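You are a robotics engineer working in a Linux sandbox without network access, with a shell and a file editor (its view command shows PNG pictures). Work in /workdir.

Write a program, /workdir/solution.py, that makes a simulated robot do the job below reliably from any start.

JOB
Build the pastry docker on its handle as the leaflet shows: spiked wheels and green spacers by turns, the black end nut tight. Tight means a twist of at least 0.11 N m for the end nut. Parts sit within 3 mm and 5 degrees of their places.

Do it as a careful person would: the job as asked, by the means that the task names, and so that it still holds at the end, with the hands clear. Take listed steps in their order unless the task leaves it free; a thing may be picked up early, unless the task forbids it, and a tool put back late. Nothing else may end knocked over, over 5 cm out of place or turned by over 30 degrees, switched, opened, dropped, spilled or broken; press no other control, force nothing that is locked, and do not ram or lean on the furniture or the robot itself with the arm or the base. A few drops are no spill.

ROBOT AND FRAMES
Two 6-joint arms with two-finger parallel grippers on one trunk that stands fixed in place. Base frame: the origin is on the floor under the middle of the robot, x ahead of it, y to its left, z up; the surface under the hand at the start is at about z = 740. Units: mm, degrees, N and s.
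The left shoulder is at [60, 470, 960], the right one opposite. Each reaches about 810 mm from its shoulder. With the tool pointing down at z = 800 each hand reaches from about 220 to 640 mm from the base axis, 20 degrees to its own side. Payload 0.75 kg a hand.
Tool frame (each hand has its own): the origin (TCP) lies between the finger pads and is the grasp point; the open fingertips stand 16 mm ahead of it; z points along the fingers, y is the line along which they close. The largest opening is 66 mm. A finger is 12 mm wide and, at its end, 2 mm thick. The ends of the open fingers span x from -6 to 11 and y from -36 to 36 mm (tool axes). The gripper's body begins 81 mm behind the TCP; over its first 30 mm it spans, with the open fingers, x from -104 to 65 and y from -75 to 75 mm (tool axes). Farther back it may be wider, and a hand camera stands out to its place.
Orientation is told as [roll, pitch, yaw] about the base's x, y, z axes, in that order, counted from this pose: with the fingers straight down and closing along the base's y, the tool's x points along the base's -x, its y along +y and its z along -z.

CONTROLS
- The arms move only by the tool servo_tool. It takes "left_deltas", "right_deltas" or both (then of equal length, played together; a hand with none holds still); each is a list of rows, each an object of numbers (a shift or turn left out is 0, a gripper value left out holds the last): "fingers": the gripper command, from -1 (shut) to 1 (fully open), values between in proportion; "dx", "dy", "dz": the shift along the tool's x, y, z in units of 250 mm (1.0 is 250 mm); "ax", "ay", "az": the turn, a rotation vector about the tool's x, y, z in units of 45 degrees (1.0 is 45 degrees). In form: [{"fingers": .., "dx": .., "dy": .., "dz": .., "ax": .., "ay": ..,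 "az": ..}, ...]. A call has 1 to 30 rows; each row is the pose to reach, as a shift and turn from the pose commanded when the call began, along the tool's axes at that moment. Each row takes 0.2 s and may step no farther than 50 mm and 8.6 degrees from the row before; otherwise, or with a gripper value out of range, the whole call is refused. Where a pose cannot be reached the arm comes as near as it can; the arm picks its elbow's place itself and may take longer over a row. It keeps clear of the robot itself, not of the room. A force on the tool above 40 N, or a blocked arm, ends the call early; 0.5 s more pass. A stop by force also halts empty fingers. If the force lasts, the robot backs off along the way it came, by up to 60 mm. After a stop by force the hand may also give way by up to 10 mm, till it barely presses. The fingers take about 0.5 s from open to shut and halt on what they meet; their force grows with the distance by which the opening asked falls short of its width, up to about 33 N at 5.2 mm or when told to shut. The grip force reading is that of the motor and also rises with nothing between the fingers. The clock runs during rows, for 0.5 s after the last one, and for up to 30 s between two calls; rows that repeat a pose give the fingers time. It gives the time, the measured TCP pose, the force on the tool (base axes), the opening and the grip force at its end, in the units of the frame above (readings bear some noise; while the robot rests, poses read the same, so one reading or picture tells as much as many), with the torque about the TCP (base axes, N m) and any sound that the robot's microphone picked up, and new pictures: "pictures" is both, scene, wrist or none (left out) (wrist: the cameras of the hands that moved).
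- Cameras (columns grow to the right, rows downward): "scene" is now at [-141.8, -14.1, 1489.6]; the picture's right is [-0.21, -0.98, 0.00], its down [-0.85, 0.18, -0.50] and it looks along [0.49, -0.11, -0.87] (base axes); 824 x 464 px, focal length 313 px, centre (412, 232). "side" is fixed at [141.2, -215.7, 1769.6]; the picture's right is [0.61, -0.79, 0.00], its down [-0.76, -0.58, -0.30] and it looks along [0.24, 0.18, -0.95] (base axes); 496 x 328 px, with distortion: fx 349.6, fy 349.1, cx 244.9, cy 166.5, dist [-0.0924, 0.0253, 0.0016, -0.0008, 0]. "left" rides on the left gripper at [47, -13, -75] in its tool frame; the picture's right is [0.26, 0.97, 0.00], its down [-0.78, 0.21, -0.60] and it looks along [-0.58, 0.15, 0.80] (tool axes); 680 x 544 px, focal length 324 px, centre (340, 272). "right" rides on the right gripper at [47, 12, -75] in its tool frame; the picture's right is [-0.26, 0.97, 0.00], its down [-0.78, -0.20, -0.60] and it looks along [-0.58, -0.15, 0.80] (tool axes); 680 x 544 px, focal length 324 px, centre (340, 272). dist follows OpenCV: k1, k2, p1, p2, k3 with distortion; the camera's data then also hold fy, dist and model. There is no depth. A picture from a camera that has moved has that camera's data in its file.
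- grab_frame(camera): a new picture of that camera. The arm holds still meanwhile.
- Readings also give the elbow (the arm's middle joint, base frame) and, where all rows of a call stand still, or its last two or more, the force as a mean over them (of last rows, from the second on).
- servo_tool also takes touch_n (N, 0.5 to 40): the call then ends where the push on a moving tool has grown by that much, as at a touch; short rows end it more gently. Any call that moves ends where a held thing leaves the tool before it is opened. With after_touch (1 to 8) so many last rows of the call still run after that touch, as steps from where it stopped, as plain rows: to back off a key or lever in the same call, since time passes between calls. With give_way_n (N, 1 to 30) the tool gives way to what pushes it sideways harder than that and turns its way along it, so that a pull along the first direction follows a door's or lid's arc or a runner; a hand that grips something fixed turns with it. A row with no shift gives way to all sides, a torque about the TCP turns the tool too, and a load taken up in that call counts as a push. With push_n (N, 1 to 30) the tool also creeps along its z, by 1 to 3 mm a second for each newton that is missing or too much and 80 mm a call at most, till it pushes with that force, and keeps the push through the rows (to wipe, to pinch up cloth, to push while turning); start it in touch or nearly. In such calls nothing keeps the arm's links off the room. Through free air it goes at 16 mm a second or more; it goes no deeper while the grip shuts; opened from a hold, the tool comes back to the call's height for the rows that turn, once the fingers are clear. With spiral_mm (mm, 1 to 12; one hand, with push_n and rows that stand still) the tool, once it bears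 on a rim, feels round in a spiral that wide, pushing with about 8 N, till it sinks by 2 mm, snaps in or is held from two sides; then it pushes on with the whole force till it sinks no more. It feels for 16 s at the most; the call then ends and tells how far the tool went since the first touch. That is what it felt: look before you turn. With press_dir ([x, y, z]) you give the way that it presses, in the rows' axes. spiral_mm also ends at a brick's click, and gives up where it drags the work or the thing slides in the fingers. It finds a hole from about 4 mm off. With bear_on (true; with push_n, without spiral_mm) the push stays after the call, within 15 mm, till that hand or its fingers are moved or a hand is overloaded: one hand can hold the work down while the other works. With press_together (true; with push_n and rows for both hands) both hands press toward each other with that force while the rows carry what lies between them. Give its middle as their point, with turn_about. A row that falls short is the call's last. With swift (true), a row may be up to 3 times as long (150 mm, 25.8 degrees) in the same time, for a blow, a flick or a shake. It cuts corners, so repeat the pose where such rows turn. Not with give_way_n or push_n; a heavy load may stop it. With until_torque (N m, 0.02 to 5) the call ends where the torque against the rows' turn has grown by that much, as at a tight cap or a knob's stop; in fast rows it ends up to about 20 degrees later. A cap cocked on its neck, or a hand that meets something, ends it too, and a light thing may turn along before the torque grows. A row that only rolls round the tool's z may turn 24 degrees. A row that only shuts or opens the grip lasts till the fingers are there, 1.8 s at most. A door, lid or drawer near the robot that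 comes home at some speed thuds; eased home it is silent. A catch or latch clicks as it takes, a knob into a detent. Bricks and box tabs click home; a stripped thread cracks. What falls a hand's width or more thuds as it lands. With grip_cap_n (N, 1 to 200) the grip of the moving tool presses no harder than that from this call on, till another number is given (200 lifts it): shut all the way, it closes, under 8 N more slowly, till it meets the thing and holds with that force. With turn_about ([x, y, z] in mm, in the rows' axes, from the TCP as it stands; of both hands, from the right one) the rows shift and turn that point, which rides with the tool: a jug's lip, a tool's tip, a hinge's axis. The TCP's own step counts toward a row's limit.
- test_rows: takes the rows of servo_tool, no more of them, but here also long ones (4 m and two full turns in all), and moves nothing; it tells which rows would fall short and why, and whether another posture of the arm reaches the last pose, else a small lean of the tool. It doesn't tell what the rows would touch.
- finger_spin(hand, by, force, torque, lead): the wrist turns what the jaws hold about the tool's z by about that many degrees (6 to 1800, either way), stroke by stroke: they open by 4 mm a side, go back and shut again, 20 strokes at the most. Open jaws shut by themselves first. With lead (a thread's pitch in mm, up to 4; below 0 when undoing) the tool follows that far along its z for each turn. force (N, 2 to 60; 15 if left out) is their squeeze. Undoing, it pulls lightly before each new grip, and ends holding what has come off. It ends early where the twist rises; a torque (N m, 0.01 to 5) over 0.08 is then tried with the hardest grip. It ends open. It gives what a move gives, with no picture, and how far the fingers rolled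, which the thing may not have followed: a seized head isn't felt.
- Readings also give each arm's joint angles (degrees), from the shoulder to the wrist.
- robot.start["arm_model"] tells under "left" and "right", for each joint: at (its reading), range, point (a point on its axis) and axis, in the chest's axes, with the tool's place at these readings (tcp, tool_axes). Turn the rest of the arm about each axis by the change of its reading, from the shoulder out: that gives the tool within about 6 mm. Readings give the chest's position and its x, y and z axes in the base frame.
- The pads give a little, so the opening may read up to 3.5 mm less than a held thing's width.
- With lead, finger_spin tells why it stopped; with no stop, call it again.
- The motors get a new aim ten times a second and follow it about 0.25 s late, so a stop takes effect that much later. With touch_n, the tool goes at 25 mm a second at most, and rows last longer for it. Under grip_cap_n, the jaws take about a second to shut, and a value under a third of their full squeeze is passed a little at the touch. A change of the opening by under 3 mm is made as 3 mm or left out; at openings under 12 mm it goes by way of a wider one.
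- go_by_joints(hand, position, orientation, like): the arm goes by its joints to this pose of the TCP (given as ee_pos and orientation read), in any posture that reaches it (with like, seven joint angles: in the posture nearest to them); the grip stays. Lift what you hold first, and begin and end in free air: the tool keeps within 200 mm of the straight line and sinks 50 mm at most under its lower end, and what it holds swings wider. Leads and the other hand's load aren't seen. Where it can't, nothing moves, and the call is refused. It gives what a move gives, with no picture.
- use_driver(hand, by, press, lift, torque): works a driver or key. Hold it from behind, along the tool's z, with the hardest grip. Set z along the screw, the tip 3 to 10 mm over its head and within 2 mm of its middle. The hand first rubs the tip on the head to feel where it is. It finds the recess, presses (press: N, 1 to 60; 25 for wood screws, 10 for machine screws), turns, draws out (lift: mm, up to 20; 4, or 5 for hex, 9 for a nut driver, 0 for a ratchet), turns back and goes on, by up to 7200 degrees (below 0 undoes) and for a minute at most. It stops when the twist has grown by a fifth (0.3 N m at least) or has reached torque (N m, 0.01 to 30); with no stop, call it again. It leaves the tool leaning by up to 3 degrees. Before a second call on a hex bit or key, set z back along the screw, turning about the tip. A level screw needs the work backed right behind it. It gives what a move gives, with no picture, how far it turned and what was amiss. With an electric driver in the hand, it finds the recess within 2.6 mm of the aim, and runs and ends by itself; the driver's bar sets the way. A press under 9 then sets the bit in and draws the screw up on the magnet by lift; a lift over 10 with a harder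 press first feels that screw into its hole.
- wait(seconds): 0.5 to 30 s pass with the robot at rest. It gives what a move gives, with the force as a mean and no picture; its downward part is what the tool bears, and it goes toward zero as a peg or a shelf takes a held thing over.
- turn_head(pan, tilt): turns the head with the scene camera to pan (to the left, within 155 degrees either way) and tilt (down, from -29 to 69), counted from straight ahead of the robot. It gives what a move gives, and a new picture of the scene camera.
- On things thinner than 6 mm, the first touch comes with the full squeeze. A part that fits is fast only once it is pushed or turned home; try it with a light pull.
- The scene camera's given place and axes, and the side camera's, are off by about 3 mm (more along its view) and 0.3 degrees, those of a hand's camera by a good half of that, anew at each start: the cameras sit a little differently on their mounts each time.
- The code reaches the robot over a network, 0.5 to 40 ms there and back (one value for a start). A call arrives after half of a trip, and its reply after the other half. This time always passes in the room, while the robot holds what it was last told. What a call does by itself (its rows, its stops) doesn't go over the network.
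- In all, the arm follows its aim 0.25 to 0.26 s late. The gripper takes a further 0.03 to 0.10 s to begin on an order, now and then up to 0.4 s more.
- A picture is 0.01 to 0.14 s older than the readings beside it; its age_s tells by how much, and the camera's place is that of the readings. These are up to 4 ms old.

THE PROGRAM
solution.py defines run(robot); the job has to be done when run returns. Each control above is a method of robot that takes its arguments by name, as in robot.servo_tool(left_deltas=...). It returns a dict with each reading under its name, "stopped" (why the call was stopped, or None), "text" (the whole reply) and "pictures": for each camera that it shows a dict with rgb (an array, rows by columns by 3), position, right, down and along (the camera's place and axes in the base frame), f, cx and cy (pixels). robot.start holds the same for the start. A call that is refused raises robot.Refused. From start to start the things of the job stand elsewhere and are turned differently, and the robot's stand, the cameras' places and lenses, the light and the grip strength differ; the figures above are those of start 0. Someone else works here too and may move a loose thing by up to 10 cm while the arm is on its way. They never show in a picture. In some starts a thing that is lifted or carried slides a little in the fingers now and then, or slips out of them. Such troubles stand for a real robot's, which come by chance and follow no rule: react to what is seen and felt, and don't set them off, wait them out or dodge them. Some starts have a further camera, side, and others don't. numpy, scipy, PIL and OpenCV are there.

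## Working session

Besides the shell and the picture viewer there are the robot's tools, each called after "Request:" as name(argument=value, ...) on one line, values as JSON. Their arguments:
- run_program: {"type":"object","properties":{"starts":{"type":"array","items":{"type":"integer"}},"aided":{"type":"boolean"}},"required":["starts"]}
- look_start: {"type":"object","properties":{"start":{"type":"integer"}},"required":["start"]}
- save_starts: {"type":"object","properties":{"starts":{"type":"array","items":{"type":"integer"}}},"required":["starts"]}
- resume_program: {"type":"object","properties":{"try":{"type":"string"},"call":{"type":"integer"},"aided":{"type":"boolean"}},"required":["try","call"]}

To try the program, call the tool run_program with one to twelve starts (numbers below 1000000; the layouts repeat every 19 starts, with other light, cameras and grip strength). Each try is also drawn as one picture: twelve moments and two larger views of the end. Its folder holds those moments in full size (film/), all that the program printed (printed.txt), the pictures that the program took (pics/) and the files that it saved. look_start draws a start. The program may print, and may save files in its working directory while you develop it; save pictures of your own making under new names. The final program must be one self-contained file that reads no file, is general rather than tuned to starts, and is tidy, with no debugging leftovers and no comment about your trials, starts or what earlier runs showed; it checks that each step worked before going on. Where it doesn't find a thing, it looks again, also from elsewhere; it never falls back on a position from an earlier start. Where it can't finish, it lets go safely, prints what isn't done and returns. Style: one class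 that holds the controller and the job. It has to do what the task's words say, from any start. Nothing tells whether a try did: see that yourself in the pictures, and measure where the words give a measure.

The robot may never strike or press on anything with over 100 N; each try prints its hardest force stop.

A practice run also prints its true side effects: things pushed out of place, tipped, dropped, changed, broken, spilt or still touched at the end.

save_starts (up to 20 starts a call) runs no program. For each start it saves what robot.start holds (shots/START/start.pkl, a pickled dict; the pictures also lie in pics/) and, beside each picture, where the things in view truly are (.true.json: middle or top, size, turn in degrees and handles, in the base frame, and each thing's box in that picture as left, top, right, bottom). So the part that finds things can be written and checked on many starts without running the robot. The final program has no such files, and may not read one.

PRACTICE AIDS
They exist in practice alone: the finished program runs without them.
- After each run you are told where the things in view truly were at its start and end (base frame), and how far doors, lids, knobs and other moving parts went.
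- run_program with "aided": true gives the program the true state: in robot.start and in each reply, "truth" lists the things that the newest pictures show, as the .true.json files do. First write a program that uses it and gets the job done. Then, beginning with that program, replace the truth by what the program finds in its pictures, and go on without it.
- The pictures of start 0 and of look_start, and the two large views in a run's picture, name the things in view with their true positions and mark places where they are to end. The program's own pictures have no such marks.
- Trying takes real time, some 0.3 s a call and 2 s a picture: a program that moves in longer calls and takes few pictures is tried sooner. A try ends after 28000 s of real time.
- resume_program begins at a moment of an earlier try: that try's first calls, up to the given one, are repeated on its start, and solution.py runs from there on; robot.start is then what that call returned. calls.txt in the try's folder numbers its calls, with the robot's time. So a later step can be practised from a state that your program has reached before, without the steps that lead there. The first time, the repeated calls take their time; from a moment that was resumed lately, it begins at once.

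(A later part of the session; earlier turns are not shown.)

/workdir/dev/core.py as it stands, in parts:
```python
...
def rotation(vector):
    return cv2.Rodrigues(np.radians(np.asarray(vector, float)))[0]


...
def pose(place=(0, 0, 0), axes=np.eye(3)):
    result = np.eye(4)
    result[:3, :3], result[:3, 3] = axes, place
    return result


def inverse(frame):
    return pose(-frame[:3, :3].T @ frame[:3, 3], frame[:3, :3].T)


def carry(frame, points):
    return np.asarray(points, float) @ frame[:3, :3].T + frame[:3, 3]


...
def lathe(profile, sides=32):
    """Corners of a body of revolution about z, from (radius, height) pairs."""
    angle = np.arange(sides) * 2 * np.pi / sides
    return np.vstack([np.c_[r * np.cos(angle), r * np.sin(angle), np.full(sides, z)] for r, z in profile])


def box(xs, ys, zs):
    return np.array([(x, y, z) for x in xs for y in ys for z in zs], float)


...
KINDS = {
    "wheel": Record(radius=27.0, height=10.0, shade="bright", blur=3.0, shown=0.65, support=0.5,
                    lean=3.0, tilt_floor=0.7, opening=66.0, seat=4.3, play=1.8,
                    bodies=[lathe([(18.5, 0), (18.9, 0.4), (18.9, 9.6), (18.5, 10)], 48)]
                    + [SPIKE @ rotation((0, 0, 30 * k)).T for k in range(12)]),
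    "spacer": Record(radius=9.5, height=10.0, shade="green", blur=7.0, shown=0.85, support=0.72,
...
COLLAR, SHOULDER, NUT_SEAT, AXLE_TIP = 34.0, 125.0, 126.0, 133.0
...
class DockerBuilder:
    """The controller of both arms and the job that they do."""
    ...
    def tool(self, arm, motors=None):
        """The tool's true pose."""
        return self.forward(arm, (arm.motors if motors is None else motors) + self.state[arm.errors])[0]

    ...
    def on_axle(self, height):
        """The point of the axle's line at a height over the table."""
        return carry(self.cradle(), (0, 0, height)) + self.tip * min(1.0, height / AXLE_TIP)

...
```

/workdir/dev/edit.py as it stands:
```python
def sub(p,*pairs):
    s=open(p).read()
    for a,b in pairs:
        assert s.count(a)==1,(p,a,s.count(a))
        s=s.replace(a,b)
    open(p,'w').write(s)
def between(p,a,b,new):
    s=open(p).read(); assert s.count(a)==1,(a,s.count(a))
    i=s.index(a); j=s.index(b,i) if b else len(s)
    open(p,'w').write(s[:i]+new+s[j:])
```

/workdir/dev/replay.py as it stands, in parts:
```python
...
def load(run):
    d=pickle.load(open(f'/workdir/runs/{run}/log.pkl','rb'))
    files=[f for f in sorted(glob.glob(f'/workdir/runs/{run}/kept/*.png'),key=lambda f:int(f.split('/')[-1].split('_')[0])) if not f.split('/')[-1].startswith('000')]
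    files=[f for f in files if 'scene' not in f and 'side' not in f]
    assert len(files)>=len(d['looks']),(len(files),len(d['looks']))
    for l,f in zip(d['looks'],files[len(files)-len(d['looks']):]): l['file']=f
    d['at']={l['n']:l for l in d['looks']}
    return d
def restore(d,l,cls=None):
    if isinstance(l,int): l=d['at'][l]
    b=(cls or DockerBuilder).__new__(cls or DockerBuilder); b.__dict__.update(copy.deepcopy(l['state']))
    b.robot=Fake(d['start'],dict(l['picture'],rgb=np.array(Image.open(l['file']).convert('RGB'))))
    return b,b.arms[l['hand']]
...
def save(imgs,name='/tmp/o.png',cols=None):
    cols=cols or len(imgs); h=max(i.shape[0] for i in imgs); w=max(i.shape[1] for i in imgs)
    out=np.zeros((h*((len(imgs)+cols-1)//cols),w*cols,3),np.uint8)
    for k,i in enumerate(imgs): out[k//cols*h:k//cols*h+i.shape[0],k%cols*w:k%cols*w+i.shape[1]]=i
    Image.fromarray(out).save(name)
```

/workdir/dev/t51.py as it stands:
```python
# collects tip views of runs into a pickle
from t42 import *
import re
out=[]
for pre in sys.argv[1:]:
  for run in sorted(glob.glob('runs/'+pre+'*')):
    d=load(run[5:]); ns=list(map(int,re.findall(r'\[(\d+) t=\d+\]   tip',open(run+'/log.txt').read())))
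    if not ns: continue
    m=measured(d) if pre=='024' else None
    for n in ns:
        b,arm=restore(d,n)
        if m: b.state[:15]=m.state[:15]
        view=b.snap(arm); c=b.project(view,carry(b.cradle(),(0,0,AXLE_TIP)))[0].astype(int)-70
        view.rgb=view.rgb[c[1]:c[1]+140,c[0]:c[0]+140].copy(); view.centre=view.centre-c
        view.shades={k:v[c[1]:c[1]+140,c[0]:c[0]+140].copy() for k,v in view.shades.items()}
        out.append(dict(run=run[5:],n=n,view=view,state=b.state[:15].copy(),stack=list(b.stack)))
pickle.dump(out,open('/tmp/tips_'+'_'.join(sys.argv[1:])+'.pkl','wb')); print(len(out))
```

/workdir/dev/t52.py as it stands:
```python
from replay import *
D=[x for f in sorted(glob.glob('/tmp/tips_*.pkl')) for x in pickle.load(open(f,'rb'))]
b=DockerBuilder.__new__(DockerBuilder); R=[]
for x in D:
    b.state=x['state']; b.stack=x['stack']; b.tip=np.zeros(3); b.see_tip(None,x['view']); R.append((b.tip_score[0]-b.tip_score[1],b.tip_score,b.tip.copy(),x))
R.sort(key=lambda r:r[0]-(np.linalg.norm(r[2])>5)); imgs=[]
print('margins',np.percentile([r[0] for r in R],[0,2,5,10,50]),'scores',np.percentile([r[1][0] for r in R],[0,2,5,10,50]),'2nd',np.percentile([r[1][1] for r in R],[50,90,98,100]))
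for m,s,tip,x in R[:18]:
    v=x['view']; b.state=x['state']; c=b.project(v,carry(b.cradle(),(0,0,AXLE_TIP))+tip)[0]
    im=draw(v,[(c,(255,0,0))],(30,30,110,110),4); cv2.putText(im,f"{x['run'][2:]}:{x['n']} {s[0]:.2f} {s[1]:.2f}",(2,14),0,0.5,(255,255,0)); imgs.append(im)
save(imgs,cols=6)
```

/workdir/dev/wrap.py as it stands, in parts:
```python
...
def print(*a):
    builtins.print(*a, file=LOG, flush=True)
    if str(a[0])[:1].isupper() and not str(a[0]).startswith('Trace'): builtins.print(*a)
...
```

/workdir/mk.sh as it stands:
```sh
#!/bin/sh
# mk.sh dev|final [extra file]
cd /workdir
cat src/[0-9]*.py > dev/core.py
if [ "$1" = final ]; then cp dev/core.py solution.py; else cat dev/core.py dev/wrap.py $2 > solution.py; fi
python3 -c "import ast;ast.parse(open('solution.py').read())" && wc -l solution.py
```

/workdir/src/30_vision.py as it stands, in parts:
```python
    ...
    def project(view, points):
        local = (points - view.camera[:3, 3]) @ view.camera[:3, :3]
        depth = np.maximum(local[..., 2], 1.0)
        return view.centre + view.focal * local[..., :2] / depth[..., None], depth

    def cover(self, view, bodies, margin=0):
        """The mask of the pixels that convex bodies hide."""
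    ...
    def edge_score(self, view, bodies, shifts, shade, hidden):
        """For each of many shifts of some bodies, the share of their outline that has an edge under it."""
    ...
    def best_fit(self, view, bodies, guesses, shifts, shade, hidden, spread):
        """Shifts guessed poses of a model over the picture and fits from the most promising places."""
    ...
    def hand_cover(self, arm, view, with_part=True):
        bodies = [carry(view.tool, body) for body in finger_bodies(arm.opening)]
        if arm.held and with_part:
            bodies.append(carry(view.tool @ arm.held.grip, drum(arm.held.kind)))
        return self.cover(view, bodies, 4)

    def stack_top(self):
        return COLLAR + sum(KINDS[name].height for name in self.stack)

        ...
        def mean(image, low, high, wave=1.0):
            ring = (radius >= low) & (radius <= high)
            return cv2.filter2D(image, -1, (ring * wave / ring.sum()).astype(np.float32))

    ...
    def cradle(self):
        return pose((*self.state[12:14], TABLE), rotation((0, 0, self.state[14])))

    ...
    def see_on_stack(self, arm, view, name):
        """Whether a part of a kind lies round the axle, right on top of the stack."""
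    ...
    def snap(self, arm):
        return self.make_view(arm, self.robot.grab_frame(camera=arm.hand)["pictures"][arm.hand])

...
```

View /tmp/o.png

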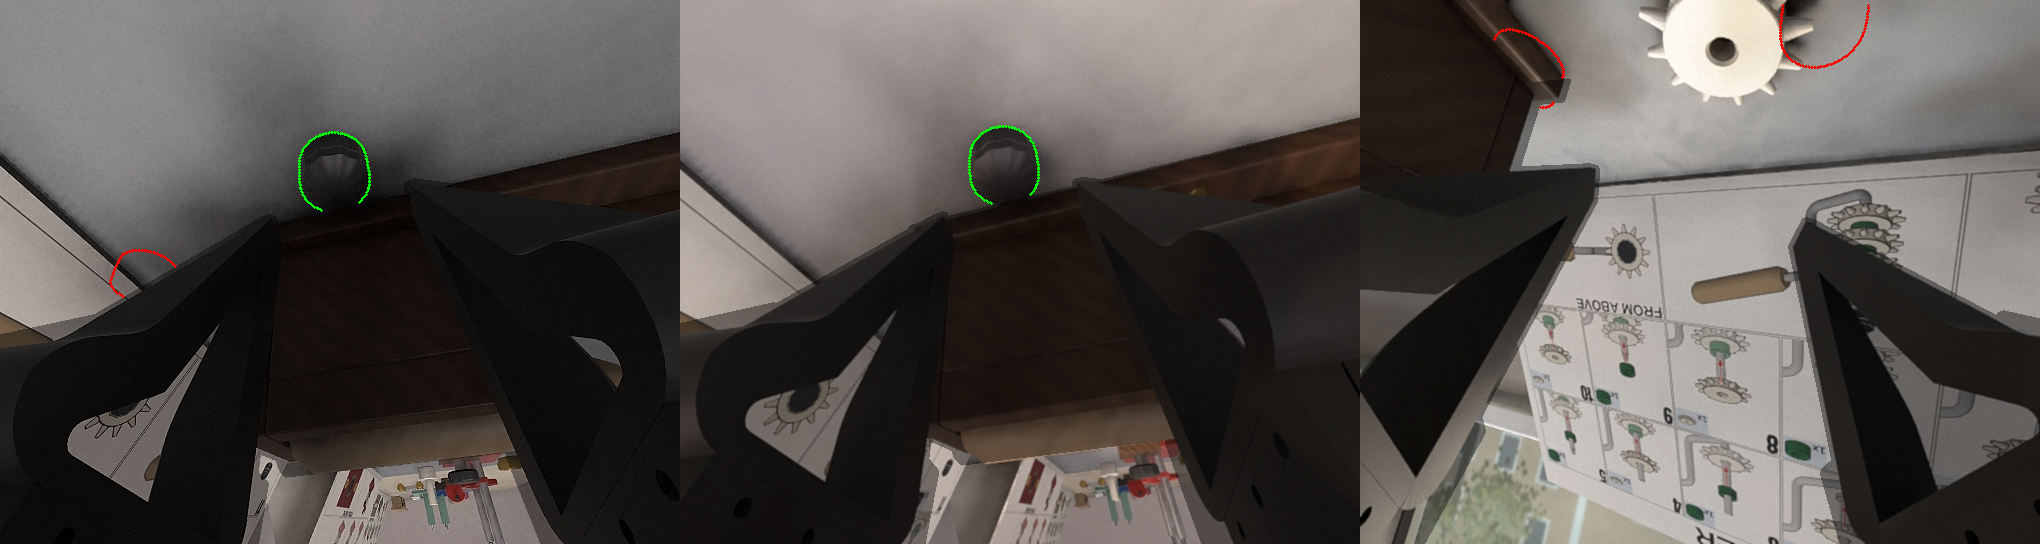

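```bash
cd /workdir && sed -i 's/c=b.project(view,carry(b.cradle(),(0,0,AXLE_TIP)))\[0\].astype(int)-70/c=np.maximum(b.project(view,carry(b.cradle(),(0,0,AXLE_TIP)))[0].astype(int)-70,0)/' dev/t51.py && (python3 dev/t51.py 024 & python3 dev/t51.py 025; wait) && sed -i 's/im=draw(v,\[(c,(255,0,0))\],(30,30,110,110),4)/k=np.maximum(b.project(v,carry(b.cradle(),(0,0,AXLE_TIP)))[0].astype(int)-40,0); im=draw(v,[(c,(255,0,0))],(*k,*(k+80)),4)/' dev/t52.py && python3 dev/t52.py
```

```text
117
104
margins [0.03 0.12 0.16 0.22 0.45] scores [0.41 0.5  0.54 0.59 0.77] 2nd [0.33 0.41 0.46 0.49]
```

View /tmp/o.png

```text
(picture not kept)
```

```bash
cd /workdir && ls /tmp/tips_* && cat > dev/t53.py <<'E'
from replay import *
D=[x for f in sorted(glob.glob('/tmp/tips_*.pkl')) for x in pickle.load(open(f,'rb'))]
b=DockerBuilder.__new__(DockerBuilder); F=[]
shifts = box(np.arange(-7, 7.1, 0.2), np.arange(-7, 7.1, 0.2), (0,))
for x in D:
    b.state=x['state']; b.stack=x['stack']; view=x['view']; nothing=np.zeros(view.rgb.shape[:2],bool)
    face,shoulder,inside,shaft=(carry(b.cradle(),lathe(p)) for p in ([(2.0, AXLE_TIP)], [(3.95, SHOULDER)], [(0.7, AXLE_TIP), (1.4, AXLE_TIP)],[(3.95,SHOULDER),(3.95,b.stack_top())]))
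    pixels=b.project(view,inside[::4]+shifts[:,None])[0]-0.5
    grey=cv2.remap(view.shades['bright'],pixels.astype(np.float32),None,cv2.INTER_LINEAR)
    F.append(dict(even=1/(1+(grey.std(axis=1)/(grey.mean(axis=1)+10)/0.08)**2),
      disc=np.maximum(*(b.edge_score(view,[face],shifts,s,nothing) for s in ('bright','dark'))),anydisc=b.edge_score(view,[face],shifts,'any',nothing),
      sh=b.edge_score(view,[shoulder],shifts,'any',nothing),shaft=b.edge_score(view,[shaft],shifts,'any',nothing),
      shaft2=np.maximum(*(b.edge_score(view,[shaft],shifts,s,nothing) for s in ('bright','dark')))))
ref=None
for text in ['even*(disc+sh)/2','even*(disc+shaft)/2','even*(2*disc+sh+shaft)/4','even*(disc+sh+shaft)/3','even*(disc+anydisc+sh+shaft)/4','even*(anydisc+shaft)/2','even*(disc+anydisc+2*shaft)/4']:
    R=[]
    for f in F:
        s=eval(text,{},f); k=s.argmax(); R.append((s[k],s[np.linalg.norm(shifts-shifts[k],axis=1)>1.2].max(),*shifts[k,:2]))
    R=np.array(R); ref=R if ref is None else ref; dd=np.linalg.norm(R[:,2:]-ref[:,2:],axis=1)
    print(f'{text:34s} margin',np.percentile(R[:,0]-R[:,1],[0,2,5,50]),'score',np.percentile(R[:,0],[0,2,5,50]),'2nd',np.percentile(R[:,1],[50,98,100]),'far',(np.linalg.norm(R[:,2:],axis=1)>5).sum(),'diff',np.sort(dd)[-4:])
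E
python3 dev/t53.py | cut -c1-220
```

```text
/tmp/tips_024.pkl
/tmp/tips_025.pkl
even*(disc+sh)/2                   margin [0.03 0.12 0.16 0.45] score [0.41 0.5  0.54 0.77] 2nd [0.33 0.46 0.49] far 1 diff [0. 0. 0. 0.]
even*(disc+shaft)/2                margin [0.05 0.12 0.15 0.43] score [0.41 0.49 0.54 0.76] 2nd [0.34 0.45 0.48] far 1 diff [0.28 0.28 0.28 0.28]
even*(2*disc+sh+shaft)/4           margin [0.04 0.13 0.16 0.44] score [0.41 0.51 0.54 0.77] 2nd [0.33 0.45 0.48] far 1 diff [0.2  0.2  0.28 0.28]
even*(disc+sh+shaft)/3             margin [0.1  0.14 0.19 0.43] score [0.5  0.57 0.6  0.75] 2nd [0.33 0.5  0.52] far 1 diff [0.28 0.28 0.28 0.28]
even*(disc+anydisc+sh+shaft)/4     margin [0.03 0.15 0.16 0.43] score [0.43 0.52 0.56 0.77] 2nd [0.34 0.46 0.49] far 1 diff [0.2  0.28 0.28 0.28]
even*(anydisc+shaft)/2             margin [0.01 0.13 0.16 0.4 ] score [0.46 0.52 0.57 0.76] 2nd [0.37 0.47 0.5 ] far 1 diff [0.28 0.28 0.28 0.45]
even*(disc+anydisc+2*shaft)/4      margin [0.06 0.12 0.16 0.42] score [0.45 0.51 0.56 0.76] 2nd [0.35 0.46 0.48] far 1 diff [0.28 0.28 0.28 0.28]
```

```bash
cd /workdir && for r in 025_start26 025_start38 025_start42; do grep -B7 -A2 "  along" runs/$r/log.txt | cut -c1-230; echo; done; grep -h "  along" runs/02[234]*/log.txt | cut -c1-60 | awk '{print $4,$5,$6}' | tr '\n' ';'
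```

```text
[281 t=338]   move right 1 to [ 409.  -144.4  893.3] miss [ 0.   0.  -0.5 -0.2  0.1  0.1] F [-6.9 -8.1 -0.1] [412.0, -149.0, 884.0]
[282 t=339]   move right 1 to [ 408.5 -144.9  887.5] miss [ 0.3  0.4  1.   0.2 -0.2 -0. ] F [-5.7 -4.9  1.4] [411.0, -149.0, 880.0]
[283 t=345]   roll 162.0 11 {'until_torque': 0.1} j6 161.2 tool [ 408.2 -143.2  887.6] Fz 0.5 Tz 0.06 open 23.7 21.3  [([411.0, -148.0, 879.0], -38.0, 0), ([495.0, -150.0, 812.0], -91.0, 0)]
[285 t=346]   move right 1 to [ 408.6 -142.8  891.6] miss [-0.3 -0.5 -3.9 -0.3  0.4 -0.1] F [ 3.3  3.  -5.8] [411.0, -148.0, 879.0]
[286 t=347]   move right 1 to [ 408.7 -142.9  891.6] miss [-0.4 -0.1 -2.1 -0.1  0.3  0. ] F [ 6.6  7.3 -3.8] [411.0, -148.0, 880.0]
[287 t=347]   move right 1 to [ 408.5 -142.8  891.6] miss [-0.1 -0.2 -1.9 -0.1  0.1 -0. ] F [ 6.2  4.9 -4. ] [411.0, -148.0, 881.0]
[288 t=348]   move right 1 to [ 408.6 -142.8  891.6] miss [-0.2 -0.1 -1.7 -0.2  0.2 -0.1] F [ 4.6  4.3 -5.3] [411.0, -148.0, 881.0]
[289 t=348]   along True [0.885, 0.872] [([411.0, -148.0, 881.0], -38.0, 0), ([495.0, -150.0, 813.0], -91.0, 0)]
[290 t=349]   move right 1 to [ 408.1 -143.1  887.6] miss [ 0.8  0.5  2.   0.3 -0.4  0.1] F [-0.9 -0.7 -0.2] [412.0, -148.0, 880.0]
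[290 t=349] TIGHTEN_NUT

[289 t=361]   move right 1 to [ 405.6 -138.9  893.6] miss [-0.7 -0.4 -0.3 -0.2 -0.   0.2] F [-6.6 -6.3  0.1] [394.0, -144.0, 885.0]
[290 t=362]   move right 1 to [ 405.6 -138.9  893.6] miss [ 0.1  0.2 -0.5  0.2  0.  -0.3] F [-2.5 -2.7 -1.7] [395.0, -143.0, 885.0]
[291 t=363]   move right 1 to [ 405.1 -139.2  887.8] miss [ 0.2 -0.4  0.7 -0.  -0.1  0. ] F [-2.  -1.3  3.4] [395.0, -144.0, 880.0]
[292 t=369]   roll 162.0 11 {'until_torque': 0.1} j6 161.3 tool [ 405.4 -139.5  887.5] Fz 1.3 Tz 0.0 open 23.9 23.7  [([395.0, -144.0, 879.0], 114.0, 1), ([478.0, -139.0, 812.0], -86.0, 1)]
[294 t=370]   move right 1 to [ 405.9 -139.1  891.5] miss [-0.3 -0.2 -3.6 -0.5  0.3 -0.4] F [ 0.5 -0.9 -7. ] [395.0, -144.0, 880.0]
[295 t=371]   move right 1 to [ 406.  -138.9  891.5] miss [-0.3 -0.4 -3.  -0.3  0.3  0. ] F [ 3.5  3.7 -5.6] [395.0, -144.0, 880.0]
[296 t=372]   move right 1 to [ 406.  -138.9  891.5] miss [-0.4 -0.1 -1.   0.   0.1 -0. ] F [ 4.5  5.  -6. ] [395.0, -143.0, 882.0]
[297 t=372]   along True [0.933, 0.884] [([395.0, -143.0, 882.0], 114.0, 1), ([478.0, -139.0, 814.0], -86.0, 1)]
[298 t=372]   move right 1 to [ 405.3 -139.4  887.5] miss [ 0.5  0.1  2.   0.3 -0.3 -0. ] F [0.  0.7 0.6] [395.0, -143.0, 881.0]
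[298 t=372] TIGHTEN_NUT

[246 t=307]   move right 4 to [ 365.6 -149.9  895.1] miss [-1.2  0.7 -0.   0.2 -0.3 -0.1] F [-6.1 -6.1 -1.2] [364.0, -145.0, 886.0]
[247 t=308]   move right 1 to [ 365.6 -149.9  893.6] miss [ 0.4  0.3 -0.5  0.1 -0.1 -0.1] F [-6.6 -7.1 -0.3] [365.0, -145.0, 884.0]
[248 t=308]   move right 1 to [ 365.4 -150.3  887.8] miss [-0.   0.6  0.8  0.2  0.1 -0. ] F [-2.2 -1.   2.6] [364.0, -146.0, 880.0]
[249 t=315]   roll 162.0 11 {'until_torque': 0.1} j6 161.3 tool [ 364.7 -148.2  887.6] Fz 0.0 Tz 0.07 open 23.7 32.7  [([364.0, -144.0, 879.0], 60.0, 0), ([447.0, -135.0, 812.0], -83.0, 0)]
[251 t=316]   move right 1 to [ 365.1 -147.7  891.6] miss [-0.6 -0.3 -3.9 -0.4  0.3 -0.1] F [ 0.7  2.7 -7.3] [364.0, -144.0, 879.0]
[252 t=317]   move right 1 to [ 364.9 -147.6  891.6] miss [-0.4 -0.6 -2.8 -0.3  0.3 -0. ] F [ 5.6  5.2 -4.3] [364.0, -144.0, 880.0]
[253 t=318]   move right 1 to [ 364.8 -147.9  891.6] miss [ 0.3 -0.3 -1.3 -0.2  0.1 -0. ] F [ 5.2  4.5 -5.6] [364.0, -144.0, 881.0]
[254 t=318]   along True [0.998, 0.924] [([364.0, -144.0, 881.0], 60.0, 0), ([448.0, -135.0, 814.0], -83.0, 0)]
[255 t=318]   move right 1 to [ 364.8 -148.5  887.6] miss [-0.6  0.4  1.5  0.2  0.  -0. ] F [-3.8 -3.3 -0.7] [363.0, -144.0, 880.0]
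[255 t=318] TIGHTEN_NUT

True [0.989, 0.893];True [0.966, 0.616];True [0.967, 0.873];True [0.955, 0.85];True [0.989, 0.987];True [0.959, 0.871];True [0.96, 0.643];True [0.974, 0.593];True [0.905, 0.881];True [0.978, 0.872];True [0.935, 0.906];True [0.966, 0.902];True [0.94, 0.822];True [0.912, 0.734];True [0.963, 0.928];True [0.979, 0.949];True [0.989, 0.852];True [0.988, 0.699];True [0.93, 0.836];True [0.947, 0.709];False [0.904, 0.926];True [0.937, 0.858];True [0.911, 0.505];
```

```bash
cd /workdir && r=$(grep -l "along False" runs/02*/log.txt); echo $r; grep -B8 -A28 "along False" $r | cut -c1-210
```

```text
runs/024_start36/log.txt
[297 t=366]   move right 1 to [ 369.3 -147.9  891.9] miss [-0.6 -0.6 -1.   0.   0.1  0. ] F [ 7.3  7.9 -1. ] [364.0, -147.0, 884.0]
[298 t=366]   move right 1 to [ 369.3 -147.9  891.9] miss [-0.8 -1.7 -0.7 -0.2  0.1  0. ] F [-3.7 -4.2 -3. ] [364.0, -148.0, 884.0]
[299 t=367]   move right 1 to [ 369.3 -147.9  891.9] miss [-0.2 -0.9 -0.3 -0.1 -0.1  0. ] F [-5.8 -6.  -0.3] [365.0, -147.0, 885.0]
[300 t=368]   move right 1 to [ 369.3 -147.9  891.9] miss [ 0.3 -0.3  0.4 -0.1 -0.1  0. ] F [-6.4 -7.1 -1.5] [365.0, -147.0, 885.0]
[301 t=368]   move right 1 to [ 369.  -148.9  886.1] miss [ 0.3  0.7  1.6  0.1 -0.  -0. ] F [-3.3 -4.8  0.9] [364.0, -147.0, 881.0]
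[302 t=379]   roll 162.0 11 {'until_torque': 0.1} j6 161.1 tool [ 369.3 -147.   885.9] Fz -0.2 Tz 0.0 open 23.5 24.0  [([365.0, -146.0, 879.0], -105.0, 0), ([448.0, -155.0, 812.0], -96.0, 0)]
[304 t=380]   move right 1 to [ 369.8 -146.5  889.9] miss [-0.5 -0.6 -3.7 -0.4  0.3 -0.2] F [ 0.5 -0.2 -6.4] [364.0, -146.0, 879.0]
[305 t=381]   move right 1 to [ 369.7 -146.7  889.9] miss [ 0.8  0.6 -0.9 -0.   0.1 -0. ] F [ 4.1  4.8 -4.1] [366.0, -145.0, 882.0]
[306 t=381]   along False [0.904, 0.926] [([366.0, -145.0, 882.0], -105.0, 1), ([448.0, -155.0, 813.0], -96.0, 1)]
[307 t=381]   move right 1 to [ 369.1 -148.   897.4] miss [-0.5 -0.2 -2.3 -0.2  0.4 -0. ] F [ 5.6  6.3 -4.9] [364.0, -147.0, 887.0]
[308 t=385]   roll -162.0 23  j6 -161.1 tool [ 369.6 -148.6  898. ] Fz -0.9 Tz 0.01 open 23.5 23.7  [([365.0, -147.0, 890.0], -142.0, 2), ([445.0, -155.0, 817.0], -96.0, 3)]
[309 t=386]   move right 5 to [ 330.1 -155.4  895.4] miss [ 2.   0.3  3.6  0.3 -0.5  0.2] F [ 7.6  7.9 -0.6] [327.0, -154.0, 891.0]
[310 t=387]   move right 1 to [ 330.1 -155.4  895.4] miss [-0.3  0.5  2.4  0.4 -0.4 -0.2] F [0.6 1.2 2.4] [325.0, -154.0, 890.0]
[311 t=387]   held True 1.0 [-0.5 -0.3 18.4] change [-0.3  0.1  1.2 -0.   0.   1.6] opening 23.5
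[311 t=387]   tip [1.1 0.5 0. ] True [62. 48.] [([446.0, -155.0, 816.0], 3)]
[312 t=389]   move right 4 to [ 370.4 -147.7  894.6] miss [-1.1 -0.6  0.7  0.  -0.1  0.2] F [-8.2 -7.  -1. ] [364.0, -147.0, 887.0]
[313 t=389]   move right 1 to [ 370.4 -147.7  893.1] miss [ 0.2  0.9  0.4 -0.  -0.   0. ] F [-6.6 -7.7 -1. ] [366.0, -145.0, 886.0]
[314 t=390]   move right 1 to [ 370.4 -147.7  893.1] miss [ 1.   0.1  0.2 -0.  -0.   0. ] F [ 5.4  5.7 -1.8] [366.0, -146.0, 885.0]
[315 t=391]   move right 1 to [ 370.4 -147.7  893.1] miss [ 1.   0.1  0.3 -0.  -0.   0. ] F [ 8.6  8.6 -0.8] [366.0, -146.0, 885.0]
[316 t=392]   move right 1 to [ 370.4 -147.7  893.1] miss [ 0.2  0.5 -0.1 -0.  -0.   0. ] F [ 8.1  7.7 -1.3] [365.0, -146.0, 885.0]
[317 t=392]   move right 1 to [ 370.4 -147.7  893.1] miss [-1.2 -0.4  0.3 -0.  -0.   0. ] F [ 8.3  7.9 -0.6] [364.0, -147.0, 885.0]
[318 t=393]   move right 1 to [ 370.4 -147.7  893.1] miss [-1.1 -0.3 -0.  -0.   0.1  0. ] F [-6.8 -7.3 -0.1] [364.0, -147.0, 885.0]
[319 t=394]   move right 1 to [ 370.4 -147.7  893.1] miss [ 0.3  0.1 -1.3 -0.1  0.2  0. ] F [-7.2 -7.1 -1.5] [366.0, -146.0, 884.0]
[320 t=394]   move right 1 to [ 370.2 -148.1  887.3] miss [-0.9  0.8  0.5  0.2  0.   0.1] F [-2.7 -3.2 -0.4] [365.0, -145.0, 881.0]
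[321 t=401]   roll 162.0 11 {'until_torque': 0.1} j6 161.6 tool [ 369.2 -147.2  886.7] Fz -0.5 Tz 0.0 open 23.5 24.1  [([365.0, -146.0, 880.0], -104.0, 1), ([448.0, -155.0, 812.0], -96.0, 1)]
[323 t=402]   move right 1 to [ 369.6 -146.7  890.7] miss [-0.1 -0.7 -2.8 -0.2  0.3 -0.3] F [ 5.5  5.5 -5.7] [365.0, -145.0, 881.0]
[324 t=403]   move right 1 to [ 369.8 -147.   890.7] miss [-0.1 -0.2 -1.8 -0.2  0.1  0. ] F [ 6.3  6.  -4.3] [365.0, -145.0, 882.0]
[325 t=403]   move right 1 to [ 369.9 -147.   890.7] miss [-0.2 -0.1 -1.6 -0.2  0.2 -0. ] F [ 5.3  4.1 -5.5] [365.0, -145.0, 882.0]
[326 t=404]   move right 1 to [ 369.8 -147.   890.7] miss [-0.2 -0.3 -1.3 -0.1  0.1 -0. ] F [ 4.4  3.3 -6. ] [365.0, -145.0, 882.0]
[327 t=404]   along True [0.937, 0.858] [([365.0, -145.0, 882.0], -104.0, 1), ([447.0, -155.0, 813.0], -96.0, 1)]
[328 t=405]   move right 1 to [ 369.4 -147.6  886.7] miss [ 0.3  0.4  2.7  0.3 -0.2 -0. ] F [-1.1 -0.8  0.4] [365.0, -145.0, 882.0]
[328 t=405] TIGHTEN_NUT
[328 t=405] REGRIP_NUT
[329 t=406]   fingers right 42.0 -> 42.6 0.0 F [-2.2 -0.9  0.6] 
[330 t=410]   roll -162.0 23  j6 -161.6 tool [ 370.1 -147.4  889.3] Fz 0.4 Tz -0.03 open 42.6 0.0  [([364.0, -145.0, 879.0], -105.0, 1), ([447.0, -155.0, 812.0], -96.0, 1)]
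[332 t=410]   move right 1 to [ 368.1 -146.9  880.2] miss [ 1.4  0.6  2.7  0.3 -0.1  0.2] F [2.4 0.9 3.1] 
[333 t=411]   move right 1 to [ 368.1 -146.9  880.2] miss [ 0.9 -0.4  0.6  0.1 -0.2  0. ] F [3.1 1.9 3.3] 
```

```bash
cd /workdir && python3 - <<'E'
import sys; sys.path.insert(0,'dev')
from edit import *
between('src/30_vision.py','    def see_on_stack(','    def came_along','''    def see_on_axle(self, arm, view, name, height):
        """Where a part of a kind lies that is round the axle at about a height, or None where there is none."""
        place, kind = self.on_axle(height), KINDS[name]
        shaft = carry(self.cradle(), lathe([(5, height + kind.height), (6, AXLE_TIP)])) + self.tip
        guesses = [pose(place, rotation((0, 0, yaw))) for yaw in range(0, 30 if name == "wheel" else 1, 3)]
        shifts = box(np.arange(-4, 4.1, 0.5), np.arange(-4, 4.1, 0.5), (-1.5, 0, 1.5))
        found = self.best_fit(view, kind.bodies, guesses, shifts, "any" if name == "wheel" else kind.shade,
                              self.hand_cover(arm, view) | self.cover(view, [shaft]), (3, 3, 3, 1.5, 1.5, 3))
        self.stack_score = found and (found.support, *(found.pose[:3, 3] - place))
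        fits = found and found.support > 0.68 and np.linalg.norm(found.pose[:3, 3] - place) < 7.5
        return found.pose[:3, 3] if fits else None

''')
E
./mk.sh dev; cat > dev/t54.py <<'E'
from t42 import *
import re
imgs=[]
for pre in sys.argv[1:]:
  for run in sorted(glob.glob('runs/'+pre+'*')):
    d=load(run[5:]); ns=sorted(d['at'])
    for n in map(int,re.findall(r'\[(\d+) t=\d+\]   along',open(run+'/log.txt').read())):
        out=[]
        for k,up in ((ns[ns.index(n)-1],0),(n,1.5)):
            b,arm=restore(d,k); v=b.snap(arm); p=b.see_on_axle(arm,v,'wheel',b.stack_top()-10+up); s=np.array(b.stack_score)
            out.append((s[0],carry(inverse(v.tool),b.on_axle(b.stack_top()-10+up)+s[1:]),v.tool[2,3])); imgs.append(v.rgb[::2,::2].astype(np.uint8))
        print(run[5:],n,'sup %.2f %.2f'%(out[0][0],out[1][0]),out[0][1],'change',out[1][1]-out[0][1],'lift %.1f'%(out[1][2]-out[0][2]))
save(imgs[:8],cols=4)
E
python3 dev/t54.py 024 025 | cut -c1-200
```

```text
1516 solution.py
024_start20 362 sup 0.79 0.78 [ 1.48  0.42 34.54] change [ 0.1  -0.3   0.15] lift 2.7
024_start21 303 sup 0.79 0.78 [ 1.89  0.29 35.41] change [-0.17 -0.02  0.54] lift 3.5
024_start27 328 sup 0.85 0.83 [ 0.97  0.48 37.4 ] change [0.07 0.02 0.37] lift 0.2
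024_start29 286 sup 0.76 0.77 [ 1.17  0.27 34.57] change [ 0.31 -0.09 -0.46] lift 2.7
024_start30 262 sup 0.86 0.84 [ 0.15 -0.22 34.42] change [-0.08 -0.04  0.07] lift 3.5
024_start33 259 sup 0.79 0.82 [ 1.01  0.6  33.98] change [-0.2  -0.07  0.1 ] lift 1.7
024_start34 262 sup 0.89 0.89 [ 1.4   0.53 34.02] change [-0.16 -0.27  0.19] lift 1.8
024_start35 301 sup 0.77 0.79 [ 0.76 -0.02 34.98] change [-0.08 -0.08  0.07] lift 4.0
024_start36 306 sup 0.86 0.89 [ 0.31  0.76 34.83] change [-0.55 -0.49  0.61] lift 3.2
024_start36 327 sup 0.88 0.89 [ 1.52  0.24 34.96] change [-0.29 -0.38  0.34] lift 2.9
024_start37 292 sup 0.87 0.56 [ 0.98  0.19 35.01] change [ 4.13  2.74 11.27] lift 4.5
025_start23 265 sup 0.86 0.86 [ 0.79  0.47 34.36] change [ 0.11 -0.06 -0.1 ] lift 3.0
025_start26 289 sup 0.91 0.92 [ 0.8  -0.16 35.26] change [-0.26 -0.11  0.01] lift 2.2
025_start38 297 sup 0.82 0.80 [ 0.49  0.14 34.31] change [-0.2  -0.18 -0.  ] lift 2.8
025_start39 324 sup 0.76 0.74 [-0.38 -0.1  34.61] change [ 0.01 -0.18 -0.16] lift 4.1
025_start40 279 sup 0.82 0.85 [ 1.53  0.02 35.76] change [-0.01 -0.03 -0.11] lift 2.3
025_start42 254 sup 0.71 0.67 [ 0.05  0.86 35.  ] change [ 0.11 -0.06 -0.11] lift 2.3
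025_start43 282 sup 0.88 0.88 [-0.69  0.47 34.65] change [-0.02 -0.18 -0.2 ] lift 2.8
025_start44 307 sup 0.77 0.78 [ 0.09 -0.22 37.04] change [-0.15 -0.08  0.16] lift 2.8
025_start45 311 sup 0.79 0.83 [ 0.25  0.45 34.53] change [-0.   -0.05 -0.19] lift 1.9
025_start46 316 sup 0.80 0.83 [ 0.65 -0.27 34.54] change [ 0.19 -0.17  0.22] lift 2.6
025_start47 326 sup 0.76 0.80 [ 1.9  -0.02 35.81] change [-0.24 -0.02  0.35] lift 3.3
```

```bash
cd /workdir && for r in 024_start27 025_start44; do grep -B12 -A3 "  along" runs/$r/log.txt | grep -v "move right 1 to .* 88[4-9].0\]$" | cut -c1-200; grep "held" runs/$r/log.txt | tail -1; done
```

```text
[321 t=384]   move right 1 to [ 359.5 -123.7  895. ] miss [-0.3 -0.7  1.   0.2 -0.3 -0. ] F [3.6 3.1 0.8] [356.0, -130.0, 880.0]
[322 t=392]   roll 162.0 11 {'until_torque': 0.1} j6 161.2 tool [ 359.  -123.1  894.9] Fz 0.3 Tz 0.02 open 23.4 32.9  [([356.0, -129.0, 879.0], -132.0, 1), ([440.0, -137.0, 812.0], -96.0, 1)]
[324 t=393]   move right 1 to [ 359.4 -122.7  898.9] miss [-0.6 -0.9 -4.1 -0.4  0.5 -0.1] F [ 3.6  6.3 -5.3] [356.0, -130.0, 879.0]
[325 t=394]   move right 1 to [ 359.2 -123.2  898.9] miss [-0.3 -0.4 -3.9 -0.4  0.3  0. ] F [ 2.6  3.5 -7.1] [356.0, -130.0, 879.0]
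[326 t=395]   move right 1 to [ 359.3 -123.2  898.9] miss [-0.4 -0.4 -3.9 -0.4  0.3 -0. ] F [ 1.8  3.  -7.2] [356.0, -130.0, 879.0]
[327 t=396]   move right 1 to [ 359.3 -123.2  898.9] miss [-0.4 -0.4 -3.9 -0.4  0.3  0. ] F [ 1.6  3.8 -6.8] [356.0, -130.0, 879.0]
[328 t=396]   along True [0.963, 0.928] [([356.0, -130.0, 879.0], -132.0, 1), ([439.0, -137.0, 812.0], -95.0, 1)]
[329 t=396]   move right 1 to [ 358.9 -123.6  894.9] miss [ 0.4 -0.1  0.2  0.  -0.   0. ] F [ 2.5  3.  -2.7] [356.0, -130.0, 879.0]
[329 t=396] TIGHTEN_NUT
[329 t=396] REGRIP_NUT
[313 t=377]   held True 1.0 [-0.1 -0.4 19.5] change [ 0.   0.  -0.  -0.   0.   2.8] opening 23.4
[294 t=368]   move right 4 to [ 416.  -115.7  897.2] miss [-3.3 -0.6 -1.1 -0.2  0.1  0. ] F [-9.  -7.9 -1.9] [417.0, -114.0, 885.0]
[298 t=370]   move right 1 to [ 416.  -115.7  895.7] miss [-0.  -2.  -1.4 -0.1  0.3  0.1] F [-8.5 -9.5 -0.6] [420.0, -115.0, 883.0]
[302 t=373]   move right 1 to [ 415.5 -116.5  889.9] miss [ 0.4 -0.   0.9  0.2 -0.1  0.2] F [-4.3 -3.4  3.1] [420.0, -114.0, 880.0]
[303 t=380]   roll 162.0 11 {'until_torque': 0.1} j6 161.0 tool [ 415.5 -115.9  889.7] Fz 1.2 Tz 0.06 open 23.9 28.2  [([420.0, -114.0, 879.0], -80.0, 1), ([503.0, -115.0, 812.0], -90.0, 1)]
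[305 t=381]   move right 1 to [ 415.9 -115.5  893.7] miss [-1.3 -0.8 -1.9 -0.5  0.6 -0.2] F [ 1.2  0.8 -5.6] [419.0, -114.0, 881.0]
[306 t=382]   move right 1 to [ 414.8 -116.1  893.7] miss [-0.1  0.5 -0.9 -0.  -0.  -0.1] F [ 2.9  3.  -5.6] [419.0, -114.0, 882.0]
[307 t=382]   along True [0.94, 0.593] [([419.0, -114.0, 882.0], -81.0, 1), ([502.0, -115.0, 814.0], -90.0, 1)]
[308 t=382]   move right 1 to [ 414.4 -115.9  889.7] miss [ 0.2 -0.6  0.8 -0.1 -0.1  0. ] F [-9.7 -9.2 -2. ] [419.0, -115.0, 879.0]
[308 t=382] TIGHTEN_NUT
[308 t=382] REGRIP_NUT
[293 t=366]   held True 1.0 [-0.2 -0.2 19.2] change [-0.  -0.   0.1 -0.  -0.   0. ] opening 23.9
```

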